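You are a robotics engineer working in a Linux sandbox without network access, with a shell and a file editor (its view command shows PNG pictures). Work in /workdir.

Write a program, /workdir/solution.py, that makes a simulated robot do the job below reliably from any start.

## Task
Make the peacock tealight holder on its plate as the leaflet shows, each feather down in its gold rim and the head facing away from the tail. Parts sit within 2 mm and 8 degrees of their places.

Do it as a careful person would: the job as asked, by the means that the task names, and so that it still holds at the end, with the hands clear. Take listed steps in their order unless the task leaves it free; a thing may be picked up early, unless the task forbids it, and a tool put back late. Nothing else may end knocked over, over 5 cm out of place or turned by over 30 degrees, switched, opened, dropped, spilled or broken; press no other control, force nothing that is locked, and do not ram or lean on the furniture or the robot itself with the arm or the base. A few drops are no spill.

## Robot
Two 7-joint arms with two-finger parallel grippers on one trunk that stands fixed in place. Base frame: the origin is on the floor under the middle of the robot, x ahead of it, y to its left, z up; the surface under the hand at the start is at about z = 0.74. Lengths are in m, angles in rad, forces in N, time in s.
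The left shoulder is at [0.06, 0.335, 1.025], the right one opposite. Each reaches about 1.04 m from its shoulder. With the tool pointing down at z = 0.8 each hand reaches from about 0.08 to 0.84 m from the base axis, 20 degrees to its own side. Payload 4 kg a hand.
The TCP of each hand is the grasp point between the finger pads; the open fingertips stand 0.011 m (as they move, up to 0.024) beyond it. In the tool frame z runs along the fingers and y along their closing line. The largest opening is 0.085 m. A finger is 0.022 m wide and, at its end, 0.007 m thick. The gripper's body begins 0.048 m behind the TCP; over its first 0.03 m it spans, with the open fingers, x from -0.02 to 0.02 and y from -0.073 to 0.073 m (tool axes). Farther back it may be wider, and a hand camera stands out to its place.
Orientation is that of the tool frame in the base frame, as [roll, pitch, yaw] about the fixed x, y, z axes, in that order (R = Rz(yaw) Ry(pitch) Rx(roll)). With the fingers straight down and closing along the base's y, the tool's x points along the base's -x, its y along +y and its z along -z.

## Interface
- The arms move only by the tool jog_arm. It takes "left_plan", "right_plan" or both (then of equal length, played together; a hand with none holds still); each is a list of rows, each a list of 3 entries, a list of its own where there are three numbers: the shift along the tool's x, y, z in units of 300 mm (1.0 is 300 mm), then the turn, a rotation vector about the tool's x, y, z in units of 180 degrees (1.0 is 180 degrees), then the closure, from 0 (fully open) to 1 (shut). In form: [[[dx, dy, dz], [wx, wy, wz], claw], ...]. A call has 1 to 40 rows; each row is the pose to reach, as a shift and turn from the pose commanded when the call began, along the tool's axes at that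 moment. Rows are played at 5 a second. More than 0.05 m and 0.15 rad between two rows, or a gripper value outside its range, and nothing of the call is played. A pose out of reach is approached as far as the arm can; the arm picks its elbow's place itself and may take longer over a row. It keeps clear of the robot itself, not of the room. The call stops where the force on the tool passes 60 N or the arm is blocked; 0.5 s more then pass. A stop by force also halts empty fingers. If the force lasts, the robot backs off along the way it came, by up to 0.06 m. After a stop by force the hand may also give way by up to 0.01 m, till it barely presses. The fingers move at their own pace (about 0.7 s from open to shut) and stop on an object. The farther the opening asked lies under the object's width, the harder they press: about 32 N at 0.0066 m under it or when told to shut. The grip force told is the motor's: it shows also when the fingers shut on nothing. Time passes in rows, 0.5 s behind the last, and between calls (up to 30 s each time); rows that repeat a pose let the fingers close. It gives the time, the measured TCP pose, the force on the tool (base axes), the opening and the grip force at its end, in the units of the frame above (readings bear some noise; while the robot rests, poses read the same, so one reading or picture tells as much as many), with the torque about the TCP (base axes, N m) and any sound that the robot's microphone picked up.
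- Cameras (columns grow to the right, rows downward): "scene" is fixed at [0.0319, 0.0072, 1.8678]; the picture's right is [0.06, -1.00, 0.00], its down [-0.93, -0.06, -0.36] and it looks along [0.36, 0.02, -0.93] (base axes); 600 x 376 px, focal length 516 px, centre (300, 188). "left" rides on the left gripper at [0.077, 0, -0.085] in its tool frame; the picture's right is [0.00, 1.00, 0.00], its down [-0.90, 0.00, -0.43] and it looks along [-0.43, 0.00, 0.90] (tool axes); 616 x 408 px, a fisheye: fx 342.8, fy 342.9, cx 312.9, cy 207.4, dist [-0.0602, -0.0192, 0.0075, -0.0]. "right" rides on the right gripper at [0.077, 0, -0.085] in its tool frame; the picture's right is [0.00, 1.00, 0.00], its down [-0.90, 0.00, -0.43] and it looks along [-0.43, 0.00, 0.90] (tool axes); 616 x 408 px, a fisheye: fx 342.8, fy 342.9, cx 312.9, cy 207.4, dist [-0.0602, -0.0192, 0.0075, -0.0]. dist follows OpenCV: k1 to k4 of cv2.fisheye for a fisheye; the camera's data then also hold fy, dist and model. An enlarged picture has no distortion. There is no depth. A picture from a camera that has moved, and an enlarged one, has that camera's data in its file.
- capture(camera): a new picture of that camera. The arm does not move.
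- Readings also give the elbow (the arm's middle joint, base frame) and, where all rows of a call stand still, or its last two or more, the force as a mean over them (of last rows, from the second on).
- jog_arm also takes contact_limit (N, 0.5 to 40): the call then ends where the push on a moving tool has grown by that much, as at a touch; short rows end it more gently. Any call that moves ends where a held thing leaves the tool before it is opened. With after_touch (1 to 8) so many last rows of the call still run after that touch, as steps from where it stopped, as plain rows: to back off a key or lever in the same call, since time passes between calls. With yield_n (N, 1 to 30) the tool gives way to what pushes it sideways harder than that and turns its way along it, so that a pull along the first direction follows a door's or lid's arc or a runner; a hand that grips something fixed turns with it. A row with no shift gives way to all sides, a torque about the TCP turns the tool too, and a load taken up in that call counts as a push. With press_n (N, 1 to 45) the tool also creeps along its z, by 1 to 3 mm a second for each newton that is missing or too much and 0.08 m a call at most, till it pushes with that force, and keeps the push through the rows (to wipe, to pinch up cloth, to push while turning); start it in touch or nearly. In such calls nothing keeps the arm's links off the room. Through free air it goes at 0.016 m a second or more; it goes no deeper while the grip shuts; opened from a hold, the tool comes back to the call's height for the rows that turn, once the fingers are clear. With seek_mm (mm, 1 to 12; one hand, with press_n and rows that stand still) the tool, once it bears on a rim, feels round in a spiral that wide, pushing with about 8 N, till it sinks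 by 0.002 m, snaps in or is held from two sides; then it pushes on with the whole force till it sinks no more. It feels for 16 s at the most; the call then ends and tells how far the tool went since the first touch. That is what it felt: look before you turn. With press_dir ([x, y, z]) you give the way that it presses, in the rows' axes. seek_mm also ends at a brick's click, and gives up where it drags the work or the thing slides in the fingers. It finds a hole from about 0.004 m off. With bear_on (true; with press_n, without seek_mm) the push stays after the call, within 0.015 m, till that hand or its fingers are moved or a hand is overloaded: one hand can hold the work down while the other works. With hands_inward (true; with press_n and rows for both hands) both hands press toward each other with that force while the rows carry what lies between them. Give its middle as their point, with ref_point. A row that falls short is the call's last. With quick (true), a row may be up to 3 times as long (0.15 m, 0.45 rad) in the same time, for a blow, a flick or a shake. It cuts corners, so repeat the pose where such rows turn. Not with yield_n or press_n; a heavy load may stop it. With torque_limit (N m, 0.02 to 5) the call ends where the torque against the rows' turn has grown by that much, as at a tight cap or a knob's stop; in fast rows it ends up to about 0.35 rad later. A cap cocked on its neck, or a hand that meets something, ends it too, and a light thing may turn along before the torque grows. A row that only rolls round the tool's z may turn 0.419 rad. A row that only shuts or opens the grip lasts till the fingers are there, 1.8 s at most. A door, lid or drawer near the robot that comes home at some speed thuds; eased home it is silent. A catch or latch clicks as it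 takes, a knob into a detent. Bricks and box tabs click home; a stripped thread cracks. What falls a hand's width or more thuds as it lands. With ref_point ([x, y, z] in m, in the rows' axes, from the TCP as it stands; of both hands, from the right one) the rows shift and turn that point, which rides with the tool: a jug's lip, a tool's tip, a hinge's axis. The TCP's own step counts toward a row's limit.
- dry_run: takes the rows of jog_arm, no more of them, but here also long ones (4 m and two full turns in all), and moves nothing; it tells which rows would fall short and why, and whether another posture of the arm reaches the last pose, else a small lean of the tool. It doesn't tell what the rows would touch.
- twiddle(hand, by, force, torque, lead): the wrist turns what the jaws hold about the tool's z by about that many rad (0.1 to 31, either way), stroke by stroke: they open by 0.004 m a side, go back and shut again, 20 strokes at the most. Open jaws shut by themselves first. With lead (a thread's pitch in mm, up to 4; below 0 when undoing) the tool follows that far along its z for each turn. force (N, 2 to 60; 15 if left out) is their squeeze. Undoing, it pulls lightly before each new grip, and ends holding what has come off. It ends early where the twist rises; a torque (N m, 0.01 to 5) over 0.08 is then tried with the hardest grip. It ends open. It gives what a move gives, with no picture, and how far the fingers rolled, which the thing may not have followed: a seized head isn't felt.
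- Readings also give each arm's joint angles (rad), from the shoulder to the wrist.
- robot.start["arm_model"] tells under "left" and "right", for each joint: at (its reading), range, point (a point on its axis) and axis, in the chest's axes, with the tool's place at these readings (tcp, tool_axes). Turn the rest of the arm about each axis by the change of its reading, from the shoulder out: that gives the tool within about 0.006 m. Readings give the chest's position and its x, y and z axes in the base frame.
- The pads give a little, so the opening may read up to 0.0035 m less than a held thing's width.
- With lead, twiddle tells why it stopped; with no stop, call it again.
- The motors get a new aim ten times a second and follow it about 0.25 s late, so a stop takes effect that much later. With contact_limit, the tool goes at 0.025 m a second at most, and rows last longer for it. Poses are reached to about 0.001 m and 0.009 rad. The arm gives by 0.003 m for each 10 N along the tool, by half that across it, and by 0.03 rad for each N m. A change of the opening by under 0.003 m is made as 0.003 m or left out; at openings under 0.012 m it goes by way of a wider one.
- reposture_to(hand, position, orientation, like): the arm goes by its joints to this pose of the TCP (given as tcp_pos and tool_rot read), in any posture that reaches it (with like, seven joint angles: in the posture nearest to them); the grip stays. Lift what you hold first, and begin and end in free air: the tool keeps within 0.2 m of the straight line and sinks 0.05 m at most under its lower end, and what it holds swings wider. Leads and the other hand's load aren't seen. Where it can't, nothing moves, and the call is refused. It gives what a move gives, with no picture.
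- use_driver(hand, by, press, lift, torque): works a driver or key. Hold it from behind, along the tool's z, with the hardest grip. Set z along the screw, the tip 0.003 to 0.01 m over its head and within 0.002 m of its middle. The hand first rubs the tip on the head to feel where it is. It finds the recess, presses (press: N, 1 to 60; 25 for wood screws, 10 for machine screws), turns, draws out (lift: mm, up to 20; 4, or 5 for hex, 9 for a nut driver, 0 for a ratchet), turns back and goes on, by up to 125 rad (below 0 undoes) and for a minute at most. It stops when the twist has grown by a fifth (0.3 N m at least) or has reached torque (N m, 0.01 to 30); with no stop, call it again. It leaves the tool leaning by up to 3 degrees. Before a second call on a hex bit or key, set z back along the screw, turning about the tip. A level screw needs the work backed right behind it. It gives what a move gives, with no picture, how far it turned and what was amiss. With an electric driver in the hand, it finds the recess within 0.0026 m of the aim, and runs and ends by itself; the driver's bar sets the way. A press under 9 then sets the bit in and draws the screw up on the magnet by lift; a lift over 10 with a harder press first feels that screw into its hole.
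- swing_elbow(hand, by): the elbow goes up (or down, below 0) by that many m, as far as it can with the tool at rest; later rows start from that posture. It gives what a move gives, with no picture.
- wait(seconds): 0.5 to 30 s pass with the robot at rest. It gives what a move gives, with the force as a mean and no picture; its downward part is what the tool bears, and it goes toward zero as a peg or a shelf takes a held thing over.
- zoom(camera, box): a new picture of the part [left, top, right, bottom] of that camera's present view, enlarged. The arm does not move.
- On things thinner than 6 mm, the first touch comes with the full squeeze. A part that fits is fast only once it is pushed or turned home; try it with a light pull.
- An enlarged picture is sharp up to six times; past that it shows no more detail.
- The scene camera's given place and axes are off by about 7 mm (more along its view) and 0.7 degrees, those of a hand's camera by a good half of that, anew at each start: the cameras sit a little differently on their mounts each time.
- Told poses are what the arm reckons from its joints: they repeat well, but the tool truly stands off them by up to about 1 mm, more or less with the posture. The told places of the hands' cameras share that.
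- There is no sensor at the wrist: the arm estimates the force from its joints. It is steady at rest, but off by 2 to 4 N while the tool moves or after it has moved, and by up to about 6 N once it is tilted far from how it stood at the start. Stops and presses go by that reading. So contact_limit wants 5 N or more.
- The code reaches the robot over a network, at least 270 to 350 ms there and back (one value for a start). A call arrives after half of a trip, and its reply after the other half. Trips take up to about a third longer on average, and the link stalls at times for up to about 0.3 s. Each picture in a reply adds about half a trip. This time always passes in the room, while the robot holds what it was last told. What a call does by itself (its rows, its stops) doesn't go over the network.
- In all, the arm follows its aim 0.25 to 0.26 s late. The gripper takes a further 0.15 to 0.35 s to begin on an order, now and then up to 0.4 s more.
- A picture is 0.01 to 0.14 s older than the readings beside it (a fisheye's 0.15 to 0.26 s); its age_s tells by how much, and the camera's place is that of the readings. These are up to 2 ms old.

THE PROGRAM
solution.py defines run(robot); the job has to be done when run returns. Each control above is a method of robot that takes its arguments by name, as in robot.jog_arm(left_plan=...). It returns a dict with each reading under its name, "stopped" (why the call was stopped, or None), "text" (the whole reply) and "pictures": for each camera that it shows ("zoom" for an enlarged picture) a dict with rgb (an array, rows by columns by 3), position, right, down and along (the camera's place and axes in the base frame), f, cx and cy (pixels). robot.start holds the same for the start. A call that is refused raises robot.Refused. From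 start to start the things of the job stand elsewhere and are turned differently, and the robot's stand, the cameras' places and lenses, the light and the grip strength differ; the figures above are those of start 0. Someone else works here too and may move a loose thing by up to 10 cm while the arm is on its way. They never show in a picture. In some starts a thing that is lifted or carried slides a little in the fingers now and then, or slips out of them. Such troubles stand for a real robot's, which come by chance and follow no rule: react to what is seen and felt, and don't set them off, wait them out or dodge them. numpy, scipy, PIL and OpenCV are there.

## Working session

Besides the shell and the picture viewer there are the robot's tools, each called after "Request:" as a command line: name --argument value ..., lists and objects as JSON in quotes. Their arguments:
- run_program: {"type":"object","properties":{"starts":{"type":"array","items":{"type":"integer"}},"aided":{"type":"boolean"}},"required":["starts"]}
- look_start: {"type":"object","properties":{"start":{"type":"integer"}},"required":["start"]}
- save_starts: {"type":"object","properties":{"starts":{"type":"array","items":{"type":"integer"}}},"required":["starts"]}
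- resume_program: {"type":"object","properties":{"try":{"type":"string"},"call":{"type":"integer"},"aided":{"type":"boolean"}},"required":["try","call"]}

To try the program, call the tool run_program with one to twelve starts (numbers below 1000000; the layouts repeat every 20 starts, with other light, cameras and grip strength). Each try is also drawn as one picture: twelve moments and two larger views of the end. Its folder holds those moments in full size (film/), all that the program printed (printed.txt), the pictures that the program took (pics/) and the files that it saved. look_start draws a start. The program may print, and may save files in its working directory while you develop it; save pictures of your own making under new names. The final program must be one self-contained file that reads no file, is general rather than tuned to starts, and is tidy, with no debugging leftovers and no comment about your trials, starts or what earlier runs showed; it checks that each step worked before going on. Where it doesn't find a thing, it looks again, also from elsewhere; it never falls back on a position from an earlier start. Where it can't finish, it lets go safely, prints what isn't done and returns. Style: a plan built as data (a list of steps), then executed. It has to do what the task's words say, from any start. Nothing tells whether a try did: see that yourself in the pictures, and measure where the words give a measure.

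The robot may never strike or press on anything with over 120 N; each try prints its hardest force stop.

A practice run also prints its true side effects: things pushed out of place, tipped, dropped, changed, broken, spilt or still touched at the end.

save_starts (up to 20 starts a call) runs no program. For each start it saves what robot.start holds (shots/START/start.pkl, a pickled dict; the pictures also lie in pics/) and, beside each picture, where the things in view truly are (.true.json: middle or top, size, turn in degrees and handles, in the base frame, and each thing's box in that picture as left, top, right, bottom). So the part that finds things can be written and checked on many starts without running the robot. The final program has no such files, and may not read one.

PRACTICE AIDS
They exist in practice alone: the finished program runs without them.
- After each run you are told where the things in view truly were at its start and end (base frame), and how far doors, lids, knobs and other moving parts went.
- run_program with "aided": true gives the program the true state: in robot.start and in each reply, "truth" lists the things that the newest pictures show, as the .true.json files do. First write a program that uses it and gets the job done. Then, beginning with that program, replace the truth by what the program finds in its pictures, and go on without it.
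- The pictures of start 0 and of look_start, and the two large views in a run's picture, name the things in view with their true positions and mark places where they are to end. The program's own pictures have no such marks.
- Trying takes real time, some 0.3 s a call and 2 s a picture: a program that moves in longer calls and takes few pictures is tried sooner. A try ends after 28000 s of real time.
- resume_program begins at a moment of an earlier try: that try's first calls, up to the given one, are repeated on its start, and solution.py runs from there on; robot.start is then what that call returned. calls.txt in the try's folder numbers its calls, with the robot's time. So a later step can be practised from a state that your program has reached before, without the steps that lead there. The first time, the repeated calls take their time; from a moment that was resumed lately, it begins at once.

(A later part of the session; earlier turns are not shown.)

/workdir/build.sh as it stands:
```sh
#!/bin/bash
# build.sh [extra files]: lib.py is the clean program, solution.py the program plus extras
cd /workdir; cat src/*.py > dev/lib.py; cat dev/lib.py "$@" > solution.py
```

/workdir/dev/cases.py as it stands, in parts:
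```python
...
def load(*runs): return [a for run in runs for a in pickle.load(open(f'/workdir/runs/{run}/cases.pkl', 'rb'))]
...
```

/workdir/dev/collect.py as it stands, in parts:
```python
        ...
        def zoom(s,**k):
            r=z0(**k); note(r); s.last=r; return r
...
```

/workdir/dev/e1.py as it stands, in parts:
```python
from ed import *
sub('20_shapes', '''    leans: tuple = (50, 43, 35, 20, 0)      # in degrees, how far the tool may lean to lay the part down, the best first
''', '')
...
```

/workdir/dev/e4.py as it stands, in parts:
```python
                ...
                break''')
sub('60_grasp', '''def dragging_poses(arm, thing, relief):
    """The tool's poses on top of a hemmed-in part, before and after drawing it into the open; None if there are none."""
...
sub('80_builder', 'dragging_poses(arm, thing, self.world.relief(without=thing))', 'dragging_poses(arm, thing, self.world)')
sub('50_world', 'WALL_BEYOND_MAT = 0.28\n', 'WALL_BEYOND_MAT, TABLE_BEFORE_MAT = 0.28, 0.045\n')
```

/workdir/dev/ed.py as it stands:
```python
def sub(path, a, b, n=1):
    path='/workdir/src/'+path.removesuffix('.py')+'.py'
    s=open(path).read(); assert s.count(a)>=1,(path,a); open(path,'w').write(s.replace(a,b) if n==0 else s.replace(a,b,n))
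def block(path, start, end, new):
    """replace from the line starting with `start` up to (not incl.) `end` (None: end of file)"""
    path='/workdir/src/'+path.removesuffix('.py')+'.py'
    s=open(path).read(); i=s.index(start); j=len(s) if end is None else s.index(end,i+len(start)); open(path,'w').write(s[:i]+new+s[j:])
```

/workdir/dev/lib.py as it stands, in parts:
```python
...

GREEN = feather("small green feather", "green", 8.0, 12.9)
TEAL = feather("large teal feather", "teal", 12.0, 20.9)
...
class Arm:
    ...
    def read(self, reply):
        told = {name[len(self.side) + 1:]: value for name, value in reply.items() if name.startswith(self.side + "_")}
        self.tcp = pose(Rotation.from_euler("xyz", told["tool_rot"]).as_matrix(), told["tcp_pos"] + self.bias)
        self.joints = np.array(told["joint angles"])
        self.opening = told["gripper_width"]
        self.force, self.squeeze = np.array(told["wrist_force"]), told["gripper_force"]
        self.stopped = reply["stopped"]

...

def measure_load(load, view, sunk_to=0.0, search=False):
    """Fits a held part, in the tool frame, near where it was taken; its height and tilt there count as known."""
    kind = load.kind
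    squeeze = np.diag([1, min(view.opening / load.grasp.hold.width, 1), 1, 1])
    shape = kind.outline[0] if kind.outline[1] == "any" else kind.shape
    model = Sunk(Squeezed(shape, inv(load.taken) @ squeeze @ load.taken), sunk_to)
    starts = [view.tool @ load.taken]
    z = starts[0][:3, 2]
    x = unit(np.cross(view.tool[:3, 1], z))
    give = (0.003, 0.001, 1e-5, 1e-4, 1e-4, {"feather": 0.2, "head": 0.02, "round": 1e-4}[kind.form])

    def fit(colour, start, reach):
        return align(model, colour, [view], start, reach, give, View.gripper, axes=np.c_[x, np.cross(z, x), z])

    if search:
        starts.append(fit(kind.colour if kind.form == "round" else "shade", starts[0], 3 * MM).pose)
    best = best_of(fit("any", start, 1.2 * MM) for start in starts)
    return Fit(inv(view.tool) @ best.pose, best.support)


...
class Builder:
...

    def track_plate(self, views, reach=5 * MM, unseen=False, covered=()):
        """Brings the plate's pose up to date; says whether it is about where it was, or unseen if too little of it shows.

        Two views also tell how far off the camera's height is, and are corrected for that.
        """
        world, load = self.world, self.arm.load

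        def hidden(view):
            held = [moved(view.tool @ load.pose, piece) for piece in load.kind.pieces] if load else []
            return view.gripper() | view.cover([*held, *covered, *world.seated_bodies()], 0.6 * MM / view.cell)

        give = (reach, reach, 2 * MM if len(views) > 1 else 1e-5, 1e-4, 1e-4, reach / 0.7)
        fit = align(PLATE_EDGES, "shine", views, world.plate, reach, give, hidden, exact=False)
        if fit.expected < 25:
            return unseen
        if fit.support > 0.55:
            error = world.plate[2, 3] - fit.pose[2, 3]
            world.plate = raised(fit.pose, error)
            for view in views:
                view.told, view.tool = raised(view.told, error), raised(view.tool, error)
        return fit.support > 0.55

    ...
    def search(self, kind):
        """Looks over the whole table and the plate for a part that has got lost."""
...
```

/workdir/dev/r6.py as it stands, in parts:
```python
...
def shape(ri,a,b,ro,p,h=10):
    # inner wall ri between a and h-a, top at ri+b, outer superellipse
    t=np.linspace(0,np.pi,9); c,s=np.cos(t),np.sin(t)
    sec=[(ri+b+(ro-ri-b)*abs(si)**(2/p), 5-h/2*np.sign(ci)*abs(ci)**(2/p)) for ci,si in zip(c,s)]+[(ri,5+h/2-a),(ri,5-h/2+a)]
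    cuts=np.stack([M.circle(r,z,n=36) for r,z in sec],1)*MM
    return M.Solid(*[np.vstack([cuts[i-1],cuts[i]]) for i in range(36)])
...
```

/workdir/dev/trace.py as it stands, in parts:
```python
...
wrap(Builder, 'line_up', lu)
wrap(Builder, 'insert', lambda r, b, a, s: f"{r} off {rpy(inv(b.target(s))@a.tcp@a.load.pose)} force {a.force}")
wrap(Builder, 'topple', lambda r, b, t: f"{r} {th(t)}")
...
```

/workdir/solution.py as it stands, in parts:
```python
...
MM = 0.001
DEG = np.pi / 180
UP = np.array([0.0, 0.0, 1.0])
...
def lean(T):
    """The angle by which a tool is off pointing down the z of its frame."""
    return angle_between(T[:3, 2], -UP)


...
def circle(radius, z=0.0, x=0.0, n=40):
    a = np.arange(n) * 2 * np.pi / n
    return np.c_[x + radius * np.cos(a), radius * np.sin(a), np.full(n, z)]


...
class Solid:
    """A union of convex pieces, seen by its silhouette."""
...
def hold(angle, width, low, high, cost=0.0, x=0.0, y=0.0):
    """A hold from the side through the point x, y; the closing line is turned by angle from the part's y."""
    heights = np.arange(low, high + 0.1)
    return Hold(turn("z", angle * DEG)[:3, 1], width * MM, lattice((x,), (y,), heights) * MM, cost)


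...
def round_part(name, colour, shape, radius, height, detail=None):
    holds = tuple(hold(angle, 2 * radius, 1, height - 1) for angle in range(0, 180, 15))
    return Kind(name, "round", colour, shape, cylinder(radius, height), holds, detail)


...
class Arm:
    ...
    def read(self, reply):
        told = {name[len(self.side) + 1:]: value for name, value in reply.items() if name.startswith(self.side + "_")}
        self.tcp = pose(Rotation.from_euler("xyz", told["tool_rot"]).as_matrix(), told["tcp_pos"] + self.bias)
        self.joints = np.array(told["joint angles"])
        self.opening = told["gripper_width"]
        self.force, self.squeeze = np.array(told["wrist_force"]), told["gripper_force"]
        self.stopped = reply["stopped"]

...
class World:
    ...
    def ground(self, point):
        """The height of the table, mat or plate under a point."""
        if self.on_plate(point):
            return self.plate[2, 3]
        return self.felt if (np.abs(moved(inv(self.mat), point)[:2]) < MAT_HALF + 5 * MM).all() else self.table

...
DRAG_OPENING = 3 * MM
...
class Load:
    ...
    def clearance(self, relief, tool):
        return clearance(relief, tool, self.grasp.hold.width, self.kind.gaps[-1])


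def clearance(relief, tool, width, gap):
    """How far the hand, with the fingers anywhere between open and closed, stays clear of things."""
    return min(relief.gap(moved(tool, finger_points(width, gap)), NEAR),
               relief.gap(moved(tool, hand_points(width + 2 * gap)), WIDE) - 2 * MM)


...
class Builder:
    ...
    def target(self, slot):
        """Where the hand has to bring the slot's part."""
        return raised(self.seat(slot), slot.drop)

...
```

View /tmp/sheet.png

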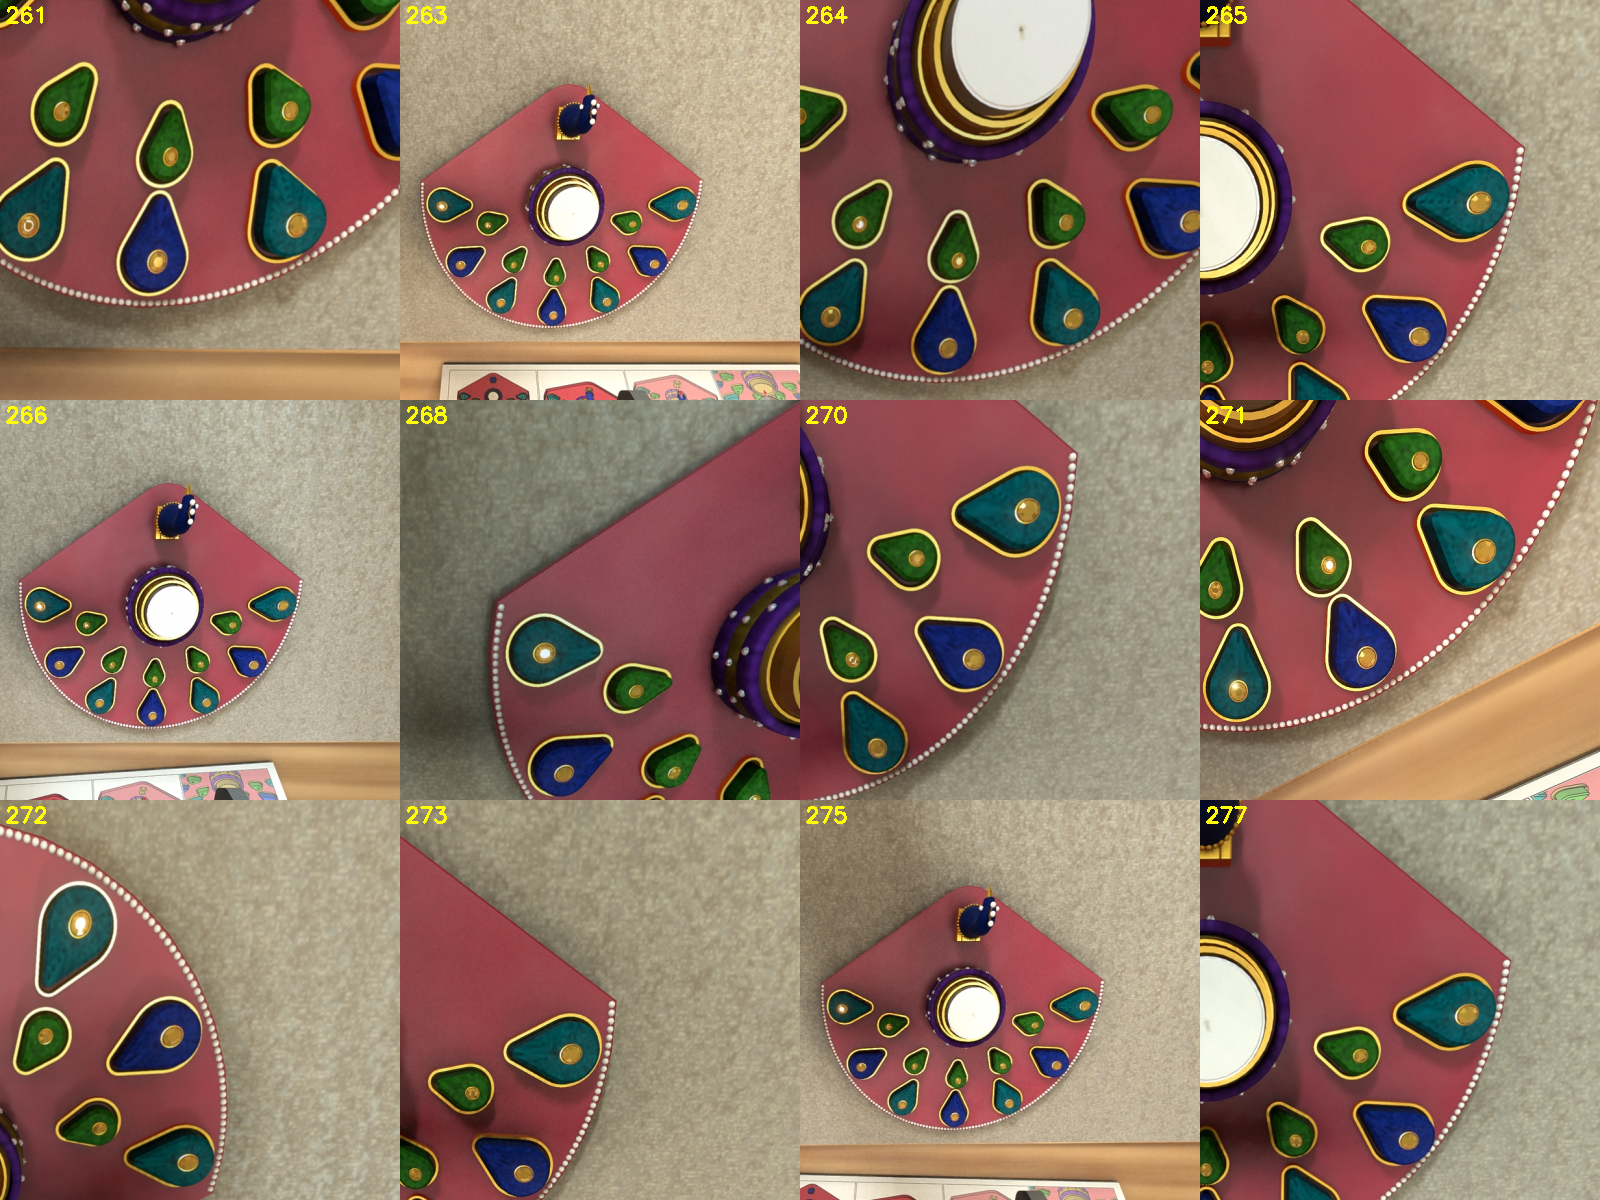

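```bash
cd /workdir; cat runs/041_start263/pics/$(ls runs/041_start263/pics | grep json | tail -1); echo; cat > dev/sheet.py <<'E'
"""sheet.py RUN...: the last whole-plate picture of each run, cropped to the plate"""
import sys,glob,cv2,numpy as np
ims=[]
for r in sys.argv[1:]:
    for p in sorted(glob.glob(f'/workdir/runs/{r}/pics/*zoom*.png'),key=lambda s:-int(s.split('/')[-1].split('_')[0])):
        im=cv2.imread(p); f=im.astype(float)+10
        m=((f[...,2]>1.45*f[...,1])&(f[...,0]>0.98*f[...,1])).astype(np.uint8); m=cv2.morphologyEx(m,cv2.MORPH_OPEN,np.ones((3,3)))
        x,y,w,h=cv2.boundingRect(max(cv2.findContours(m,0,1)[0],key=cv2.contourArea))
        if min(x,y)>3 and x+w<im.shape[1]-3 and y+h<im.shape[0]-3: break
    s=int(max(w,h)*1.12); im=cv2.resize(cv2.getRectSubPix(im,(s,s),(x+w/2,y+h/2)),(380,380),interpolation=cv2.INTER_AREA)
    cv2.putText(im,r[9:],(5,22),0,0.7,(0,255,255),2); ims.append(im)
while len(ims)%4: ims.append(0*ims[0])
cv2.imwrite('/tmp/sheet.png',np.vstack([np.hstack(ims[i:i+4]) for i in range(0,len(ims),4)]))
E
python dev/sheet.py $(ls runs | grep ^041)
cd dev; for r in 273 275 264 270 271 265; do echo "== $r"; grep -B2 -A3 "attempt TROUBLE" ../runs/041_start$r/trace.txt | grep -v "insert TROUBLE\|line_up TROUBLE\|pick TROUBLE\|examine TROUBLE\|^--" | sed 's/  */ /g; s/small green feather/green/g; s/large \(teal\|blue\) feather/\1/g; s/examine \(\w*\).*->/ex \1/; s/measure_load/ml/; s/track_plate/tp/' | cut -c1-125; done
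```

```text
{"position": [0.4568, -0.1384, 1.088], "right": [-0.0019, 1.0, -0.0013], "down": [0.9018, 0.0023, 0.4321], "along": [0.4321, -0.0004, -0.9018], "f": 526.4, "cx": 135.5, "cy": 492.0, "age_s": 0.212}
== 273
[ 218 457] choose_grasp left seat w24 gap3.5 lean0 cost-1.8 [ 0. 0. 28.4 180. 0. 180. ] tool [ 329.6 88.7 779.7 180. 0. -102.
[ 221 463] attempt TROUBLE the teal is no longer where it was
[ 227 471] ex left teal [387.1 323.1 740.2 0. -0. -17. ] s0.95 n1 mid [392.5 321.5 745.8] 
[ 227 471] choose_grasp left seat w24 gap3.5 lean0 cost-1.8 [ 0. 0. 28.4 180. 0. 0. ] tool [ 387.1 323.1 768.7 -180. -0. -17.
[ 234 488] ml s1.00 d[ 0.4 -0. ] yaw-0.7 mid [ 6.4 -0. 22.4] 
[ 299 589] choose_grasp left move w35 gap3.5 lean90 cost34.4 [ 5.7 22. -0.5 90. 90. 0. ] tool [387.3 63.2 777.4 177.9 -44.9 1
[ 302 598] attempt TROUBLE the teal is no longer where it was
[ 311 618] attempt TROUBLE the side with the gem could not be told
[ 316 622] ex left teal [375.9 60.8 751.2 -0. 0. 84.2] s0.95 n1 mid [376.4 66.5 755.9] 
[ 316 622] choose_grasp left seat w24 gap3.5 lean0 cost-1.8 [ 0. 0. 28.4 180. 0. 180. ] tool [ 375.9 60.8 779.7 -180. -0. -95
[ 323 636] ml s1.00 d[ 0.1 -0.1] yaw-0.1 mid [-6. -0.1 22.7] 
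== 275
[ 365 693] choose_grasp right seat w24 gap3.5 lean10 cost7.1 [ 4.3 0.8 30.1 -180. -10. -170. ] tool [ 313.5 192.2 772.3 -165.
[ 373 715] attempt TROUBLE the fingers did not close on the blue
[ 380 722] ex right blue [310.6 186.4 740.1 0. -0. -25.7] s0.97 n1 mid [315.8 184. 745.3] 
[ 380 722] choose_grasp none 
[ 383 732] STOPPED jog_arm stopped in row 17 (right hand): the force on the tool changed by as much as was asked; the command
[ 576 1061] route TROUBLE no clear way was found for the right arm
[ 577 1062] attempt TROUBLE no clear way was found for the right arm
[ 584 1078] lay_down candle cup [ 391.8 -368.8 751.2 0.1 0.2 -2.6] s0.80 n2 
[ 590 1084] ex right candle cup [ 393.2 -368.7 751.1 -0. -0. -3.5] s0.97 n1 mid [ 393.2 -368.7 761.3] 
[ 590 1084] choose_grasp right seat w45 gap3.5 lean0 cost-2.4 [ 0. 0. 32.8 180. 0. -15. ] tool [ 393.2 -368.7 783.9 -180. -0.
== 264
[ 613 1179] choose_grasp right seat w45 gap3.5 lean0 cost-2.4 [ 0. 0. 32.8 180. 0. 45. ] tool [ 435.2 -286.4 783.9 180. -0. 2
[ 616 1187] attempt TROUBLE the candle cup is no longer where it was
[ 622 1193] ex right candle cup [ 407.7 -331.3 751.2 -0. -0. 4.4] s0.94 n1 mid [ 407.7 -331.3 760.9] 
[ 622 1193] choose_grasp right seat w45 gap3.5 lean0 cost-2.4 [ 0. 0. 32.8 180. 0. 0. ] tool [ 407.7 -331.3 783.9 180. -0. 4.
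[ 629 1205] ml s0.84 d[ 0. -0.1] yaw-0.0 mid [ 0.2 -0.1 23. ] 
== 270
[ 205 431] choose_grasp left move w16 gap2.0 lean160 cost72.7 [-13.5 -4.6 -16.2 0. 20. 19. ] tool [ 317.7 -58.1 768.9 -177.9 
[ 208 437] attempt TROUBLE the green is no longer where it was
[ 215 446] ex left None 
[ 220 452] ex left green [ 318.4 -103.9 751.7 -178.5 -0.7 62.4] s0.80 n1 mid [ 320. -100.5 745.8] 
[ 220 452] choose_grasp left move w16 gap2.0 lean140 cost58.0 [ -9.8 3.4 -16.2 0. 40. -19. ] tool [ 317.1 -114.5 767.7 -178.5
== 271
[ 620 1200] attempt TROUBLE the peacock head has moved in the fingers
[ 626 1212] lay_down peacock head [ 388. 138.8 751.7 -0.2 -0. -179.9] s0.80 n2 
[ 634 1223] ex left peacock head [390.5 137.1 751.5 0. -0. 168. ] s0.76 n1 mid [387.5 137.7 792.8] 
[ 634 1223] choose_grasp left seat w22 gap9.0 lean0 cost-2.7 [ 0.6 0. 44. 180. 0. 180. ] tool [390. 137.2 795.5 180. 0. -12. 
== 265
[ 236 538] attempt TROUBLE the green has moved in the fingers
[ 242 548] lay_down green [ 509.4 66.5 750.6 0.1 -0.1 -104. ] s0.80 n2 
[ 248 554] ex left green [ 509.6 67.6 751. -0. -0. -106.8] s1.00 n1 mid [508.5 64. 757. ] 
[ 248 554] choose_grasp left seat w16 gap3.5 lean0 cost-1.8 [ 0. 0. 28.7 180. 0. 0. ] tool [ 509.6 67.6 779.7 180. -0. -106.8
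[ 793 1502] attempt TROUBLE the peacock head has moved in the fingers
[ 798 1512] lay_down peacock head [ 437.1 90.1 752.7 0.2 0.1 -179.8] s0.80 n2 
[ 804 1518] ex right peacock head [437.5 90. 751. -0. -0. 178.8] s0.77 n1 mid [434.4 90.1 791.5] 
[ 804 1518] choose_grasp right seat w22 gap9.0 lean0 cost-2.7 [ 0.6 0. 44. 180. 0. 180. ] tool [ 436.9 90. 795. -180. 0. -1.2
```

View /tmp/sheet.png

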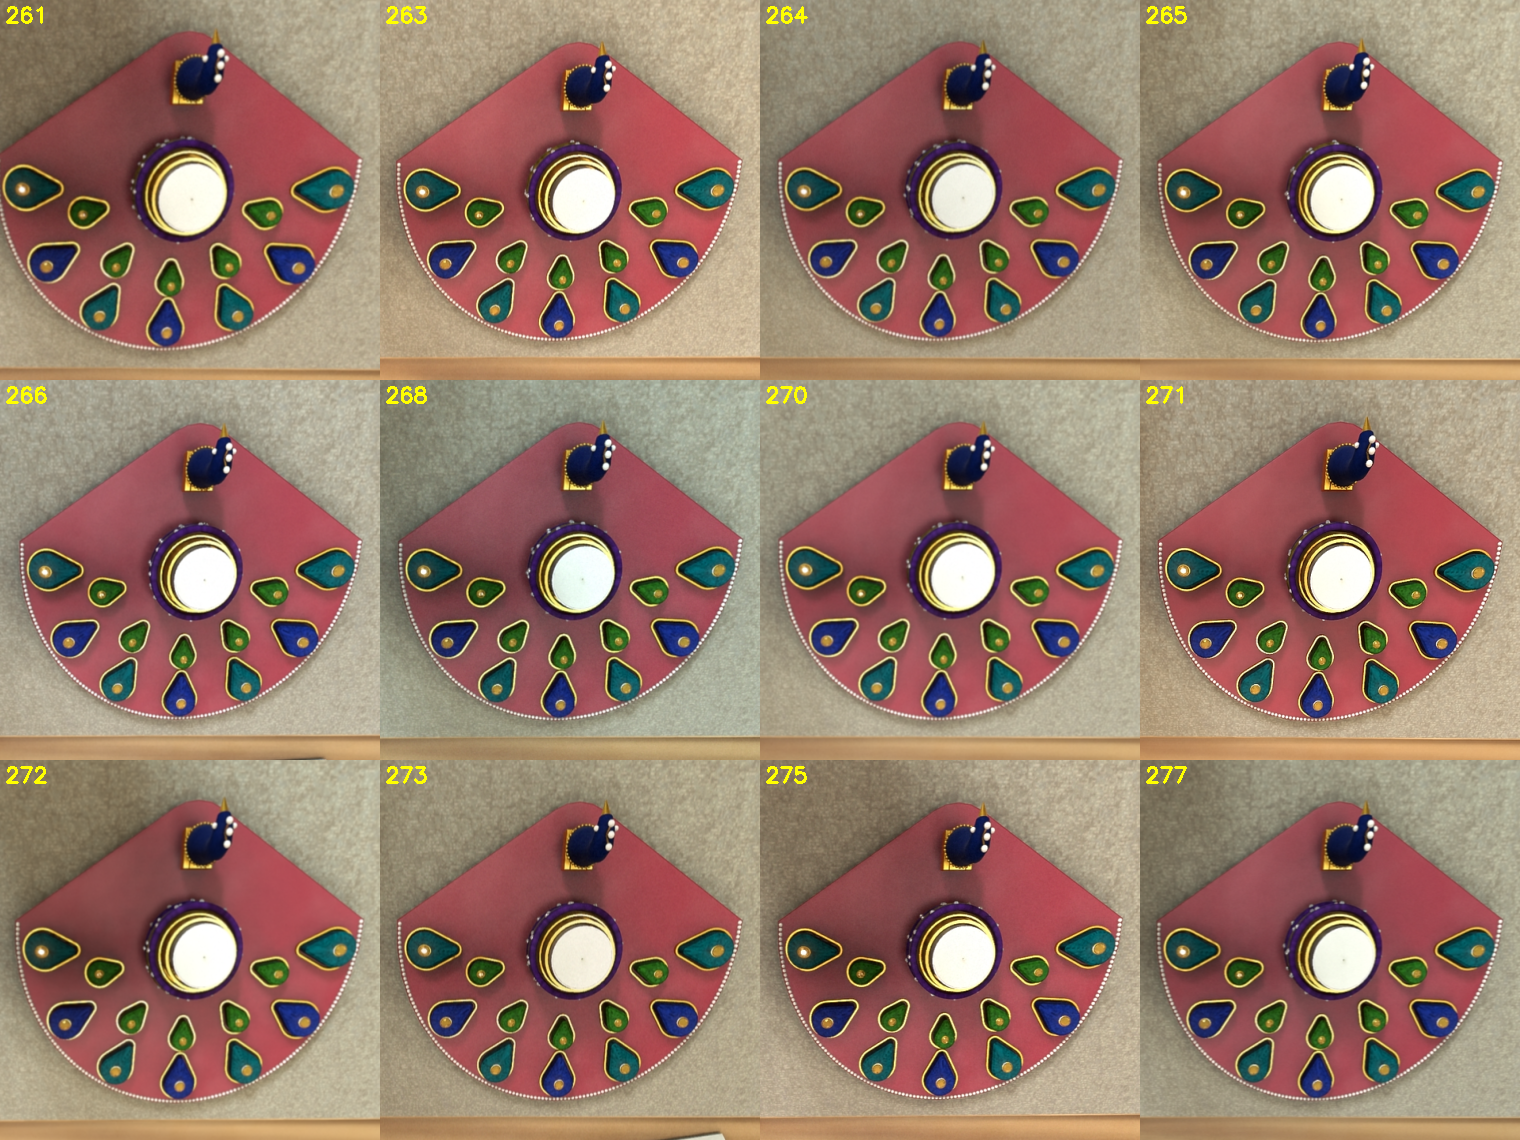

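```bash
cd /workdir/dev; cat > leaf.py <<'E'
import sys,glob,json,re,cv2,numpy as np
from scipy.spatial.transform import Rotation as Ro
runs='040_start180 041_start261 040_start182 041_start263 041_start264 041_start265 041_start266 040_start187 041_start268 040_start189 041_start270 041_start271 041_start272 041_start273 040_start194 041_start275 040_start196 041_start277 038_start178 038_start179'.split()
W,H=840,610
u,v=np.meshgrid(np.linspace(.21,-.21,W),np.linspace(.305,0,H)); P=np.dstack([v*.5,u,v*.866])
out=[]
for r in runs:
    t=open(f'/workdir/runs/{r}/trace.txt').read(); L=np.array(re.search(r'leaflet \[([^\]]*)\]',t)[1].split(),float)
    Q=P@Ro.from_euler('xyz',L[3:],degrees=True).as_matrix().T+L[:3]/1000
    best=np.zeros((H,W)); img=np.zeros((H,W,3),np.uint8)
    for p in sorted(glob.glob(f'/workdir/runs/{r}/pics/*zoom.png'))[:8]:
        c=json.load(open(p[:-3]+'json')); im=cv2.imread(p); q=(Q-c['position'])@np.array([c['right'],c['down'],c['along']]).T
        px=(q[...,:2]/np.maximum(q[...,2:],.01)*c['f']+(c['cx'],c['cy'])).astype(np.float32)
        w=cv2.remap(im,px,None,cv2.INTER_LINEAR)
        ok=(px[...,0]>0)&(px[...,0]<im.shape[1]-1)&(px[...,1]>0)&(px[...,1]<im.shape[0]*.72)
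        d=np.array(c['position'])-Q; n=Ro.from_euler('xyz',L[3:],degrees=True).apply([-.866,0,.5]); s=ok*(d@n)/np.linalg.norm(d,axis=2)**2
        m=s>best; img[m]=w[m]; best[m]=s[m]
    out.append(img)
cv2.imwrite('/tmp/leaf0.png',out[0])
th=[cv2.putText(cv2.resize(o,(350,254),interpolation=cv2.INTER_AREA),str(i),(3,16),0,.6,(0,0,255),2) for i,o in enumerate(out)]
cv2.imwrite('/tmp/leaf.png',np.vstack([np.hstack(th[i:i+5]) for i in range(0,20,5)]))
E
python leaf.py
```

```text
(no output)
```

View /tmp/leaf.png

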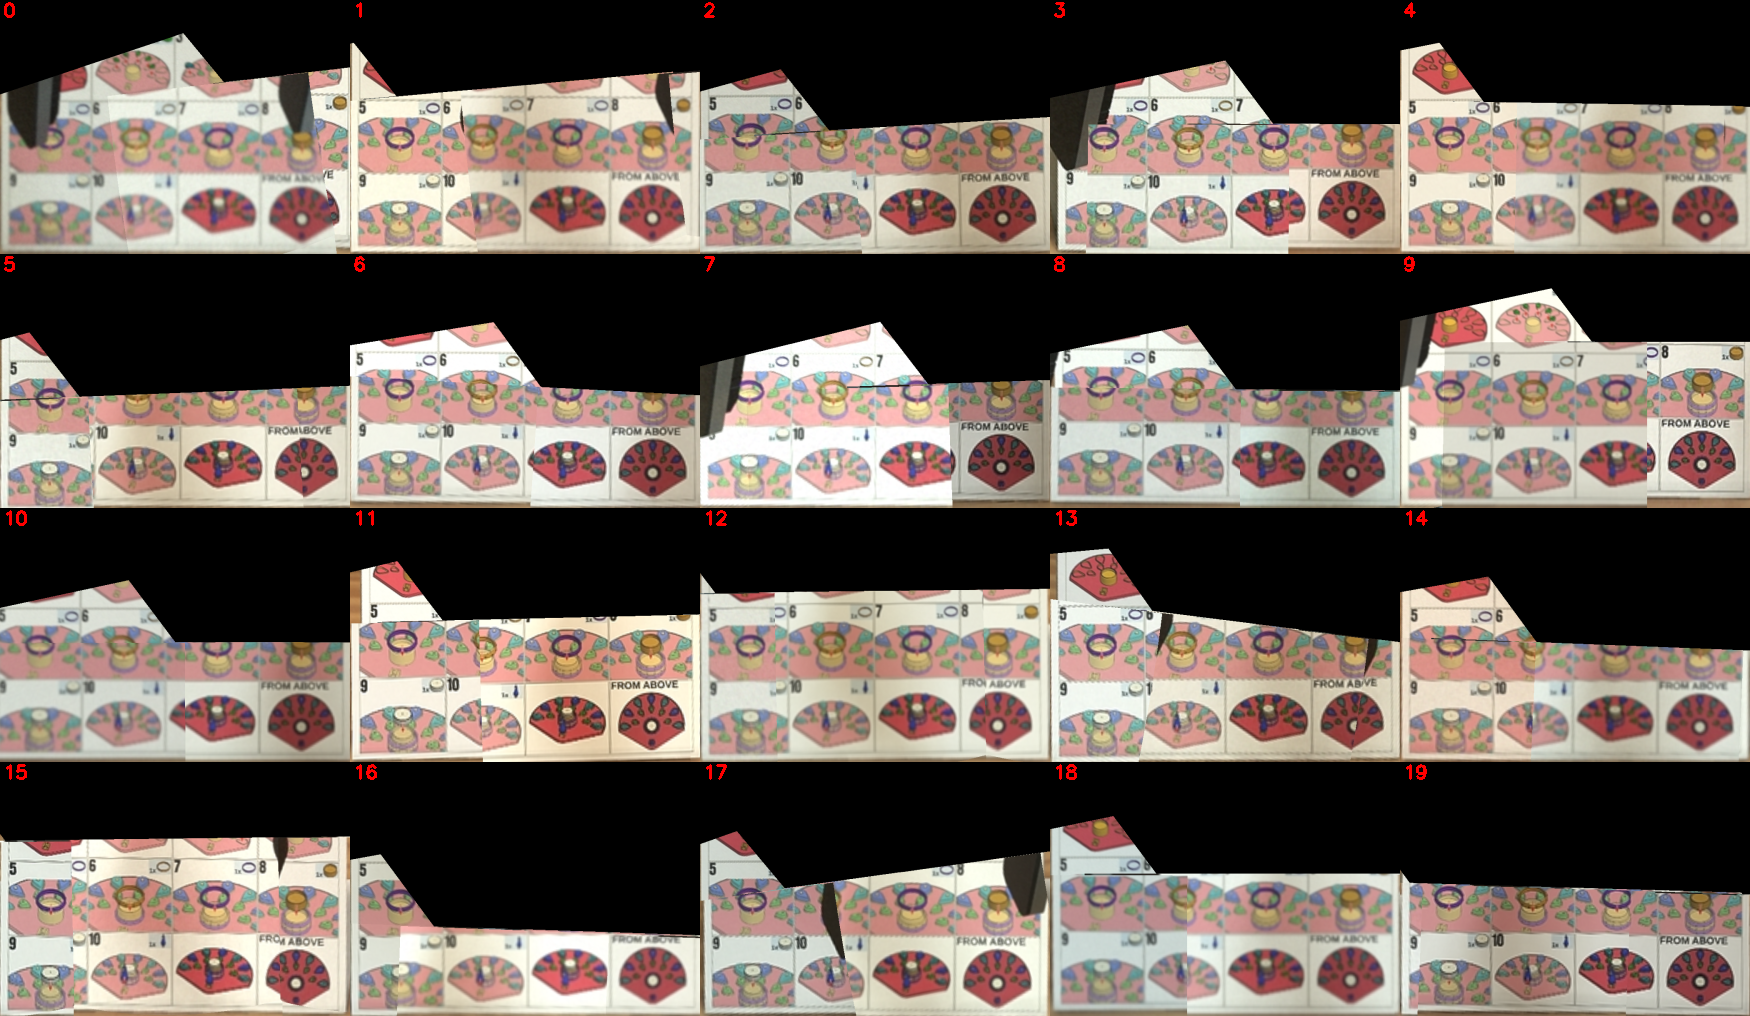

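```bash
cd /workdir; ./build.sh; python - <<'E'
import ast,re,collections
src=open('solution.py').read(); tree=ast.parse(src)
used=collections.Counter(n.id for n in ast.walk(tree) if isinstance(n,ast.Name) and isinstance(n.ctx,ast.Load))
attrs=collections.Counter(n.attr for n in ast.walk(tree) if isinstance(n,ast.Attribute) and isinstance(n.ctx,ast.Load))
for n in tree.body:
    names=[]
    if isinstance(n,(ast.FunctionDef,ast.ClassDef)): names=[n.name]
    if isinstance(n,ast.Assign): names=[x.id for t in n.targets for x in ast.walk(t) if isinstance(x,ast.Name)]
    if isinstance(n,(ast.Import,ast.ImportFrom)): names=[(a.asname or a.name) for a in n.names]
    for k in names:
        if not used[k] and k!='run': print('unused',k)
    if isinstance(n,ast.ClassDef):
        for m in n.body:
            k=m.name if isinstance(m,ast.FunctionDef) else m.target.id if isinstance(m,ast.AnnAssign) else None
            if k and not k.startswith('__') and not attrs[k]: print('unused member',n.name,k)
print('stored, never read:',{n.attr for n in ast.walk(tree) if isinstance(n,ast.Attribute) and isinstance(n.ctx,ast.Store)}-set(attrs))
for f in ast.walk(tree):
    if isinstance(f,ast.FunctionDef):
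        loads={n.id for n in ast.walk(f) if isinstance(n,ast.Name) and isinstance(n.ctx,ast.Load)}
        st={n.id for n in ast.walk(f) if isinstance(n,ast.Name) and isinstance(n.ctx,ast.Store)}|{a.arg for a in f.args.args}
        if st-loads-{'_','self'}: print(f.name,st-loads-{'_','self'})
print(len(src.splitlines()),'lines')
E
grep -n -i "truth\|open(\|pickle\|debug\|todo\|trial\|start [0-9]\|earlier run\|print(" solution.py; awk 'length>130 {print FILENAME":"FNR": "length}' solution.py; grep -n -c "^$" solution.py; python - <<'E'
import re
s=open('/workdir/solution.py').read(); print([s[:m.start()].count('\n') for m in re.finditer(r'\n{4,}',s)], repr(s[-40:]))
E
```

```text
stored, never read: {'force'}
2322 lines
2294:            print(f"{what}: {trouble}")
2309:            print(f"{slot}: {trouble}")
2322:    print("Not done: " + "; ".join(undone) if undone else "The peacock tealight holder is finished.")
solution.py:235: 135
solution.py:311: 133
solution.py:312: 134
solution.py:407: 136
solution.py:612: 133
solution.py:855: 140
solution.py:1122: 133
solution.py:1416: 131
solution.py:1453: 132
solution.py:1470: 131
407
[] ' peacock tealight holder is finished.")\n'
```

```bash
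cd /workdir; for n in 235 311 312 407 612 855 1122 1416 1453 1470; do sed -n ${n}p solution.py; done; python -c "
import ast;open('/tmp/before.txt','w').write(ast.dump(ast.parse(open('/workdir/solution.py').read()),indent=1))"
```

```text
    return Edges(np.vstack([circle(radius, z, n=100) for z in (height, height, 0.3)]) * MM, np.cross(UP, outward), outward, walls=True)
BANGLE_WALL = tuple(hold(angle, 7, 1, 9, x=-27.6 * np.sin(angle * DEG), y=27.6 * np.cos(angle * DEG)) for angle in range(0, 360, 15))
CUP = round_part("candle cup", "gold", Solid(np.vstack([circle(r, z, n=48) for r, z in ((21.4, 0), (22.2, 1.2), (22.3, 20.5))]) * MM),
                  ((x - 1.2 * MM, y + side * 1.5 * MM, tip - 0.6 * MM), (x - 1.2 * MM, y + side * 5.5 * MM, tip - 0.6 * MM), (0, 0, 1))]
            smooth = cv2.GaussianBlur(view.raw * (128 / view.lens.grey).astype(np.float32), (0, 0), 0.4 * max(cell / view.cell, 0.5))
        """How much farther than needed the links stay from the wall, the other arm and the camera's pole, and the hand from its own arm."""
        return thing.place * (1, 1, 0) + circle(thing.kind.radius, self.ground(thing.place) + np.ptp(thing.kind.body[:, 2]) + 2 * MM)
        costs = hold.cost + hold.fussy * abs(pitch) / DEG + np.abs(places[:, 0]) / (4 * MM) + lean(thing.pose @ frame) / (30 * DEG)
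    """The tool's poses on top of a hemmed-in or distant part, before and after drawing it into the open; None if there are none."""
        poses = handiest(arm, (poses for poses in options if all(clearance(relief, T, DRAG_OPENING, 0) > 2.5 * MM for T in poses)))
```

```bash
cd /workdir/dev; cat > e.py <<'E'
from ed import *
sub('20_shapes','''0.3)]) * MM, np.cross(UP, outward), outward, walls=True)''','''0.3)]) * MM,
                 np.cross(UP, outward), outward, walls=True)''')
sub('20_shapes','''np.cos(angle * DEG)) for angle in range(0, 360, 15))''','''np.cos(angle * DEG))
                    for angle in range(0, 360, 15))''')
sub('20_shapes','''CUP = round_part("candle cup", "gold", Solid(''','''CUP = round_part("candle cup", "gold",
                 Solid(''')
sub('20_shapes','''tip - 0.6 * MM), (x - 1.2 * MM, y + side * 5.5''','''tip - 0.6 * MM),
                   (x - 1.2 * MM, y + side * 5.5''')
sub('30_view','''.astype(np.float32), (0, 0), 0.4 * max(cell''','''.astype(np.float32), (0, 0),
                                      0.4 * max(cell''')
sub('40_arm','''"""How much farther than needed the links stay from the wall, the other arm and the camera's pole, and the hand from its own arm."""''',
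 '''"""The spare room between the links and the wall, the other arm, the camera's pole and their own shoulder."""''')
sub('40_arm','''self.force, self.squeeze = np.array(told["wrist_force"]), told["gripper_force"]''','''self.squeeze = told["gripper_force"]''')
sub('50_world','''        return thing.place * (1, 1, 0) + circle(thing.kind.radius, self.ground(thing.place) + np.ptp(thing.kind.body[:, 2]) + 2 * MM)''',
'''        return thing.place * (1, 1, 0) + circle(thing.kind.radius,
                                                self.ground(thing.place) + np.ptp(thing.kind.body[:, 2]) + 2 * MM)''')
sub('60_grasp','''costs = hold.cost + hold.fussy * abs(pitch) / DEG + np.abs(places[:, 0]) / (4 * MM) + lean(thing.pose @ frame) / (30 * DEG)''',
'''costs = (hold.cost + hold.fussy * abs(pitch) / DEG + np.abs(places[:, 0]) / (4 * MM)
                 + lean(thing.pose @ frame) / (30 * DEG))''')
sub('60_grasp','''before and after drawing it into the open; None if there are none."""''','''before and after drawing it into the open; or None."""''')
sub('60_grasp','''(poses for poses in options if all(clearance(relief, T, DRAG_OPENING, 0) > 2.5 * MM for T in poses)))''','''(poses for poses in options
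                               if all(clearance(relief, T, DRAG_OPENING, 0) > 2.5 * MM for T in poses)))''')
E
PYTHONPATH=$PYTHONPATH:. python e.py; sed -i 's/ force {a.force}//' trace.py; cd ..; ./build.sh; python -c "
import ast;open('/tmp/after.txt','w').write(ast.dump(ast.parse(open('/workdir/solution.py').read()),indent=1))"; diff -w /tmp/before.txt /tmp/after.txt | cut -c1-170 | sed 's/  */ /g'; python -c "import solution"; rm -rf __pycache__; md5sum solution.py
```

```text
11587c11587
< value=Constant(value="How much farther than needed the links stay from the wall, the other arm and the camera's pole, and the hand from its own arm.")),
---
> value=Constant(value="The spare room between the links and the wall, the other arm, the camera's pole and their own shoulder.")),
12781,12786d12780
< Tuple(
< elts=[
< Attribute(
< value=Name(id='self', ctx=Load()),
< attr='force',
< ctx=Store()),
12791,12804c12785
< ctx=Store())],
< value=Tuple(
< elts=[
< Call(
< func=Attribute(
< value=Name(id='np', ctx=Load()),
< attr='array',
< ctx=Load()),
< args=[
< Subscript(
< value=Name(id='told', ctx=Load()),
< slice=Constant(value='wrist_force'),
< ctx=Load())]),
< Subscript(
---
> value=Subscript(
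12807d12787
< ctx=Load())],
20923c20903
< value=Constant(value="The tool's poses on top of a hemmed-in or distant part, before and after drawing it into the open; None if there are none.")),
---
> value=Constant(value="The tool's poses on top of a hemmed-in or distant part, before and after drawing it into the open; or None.")),
cdce656e05fff957b6736e2c2af18b39  solution.py
```

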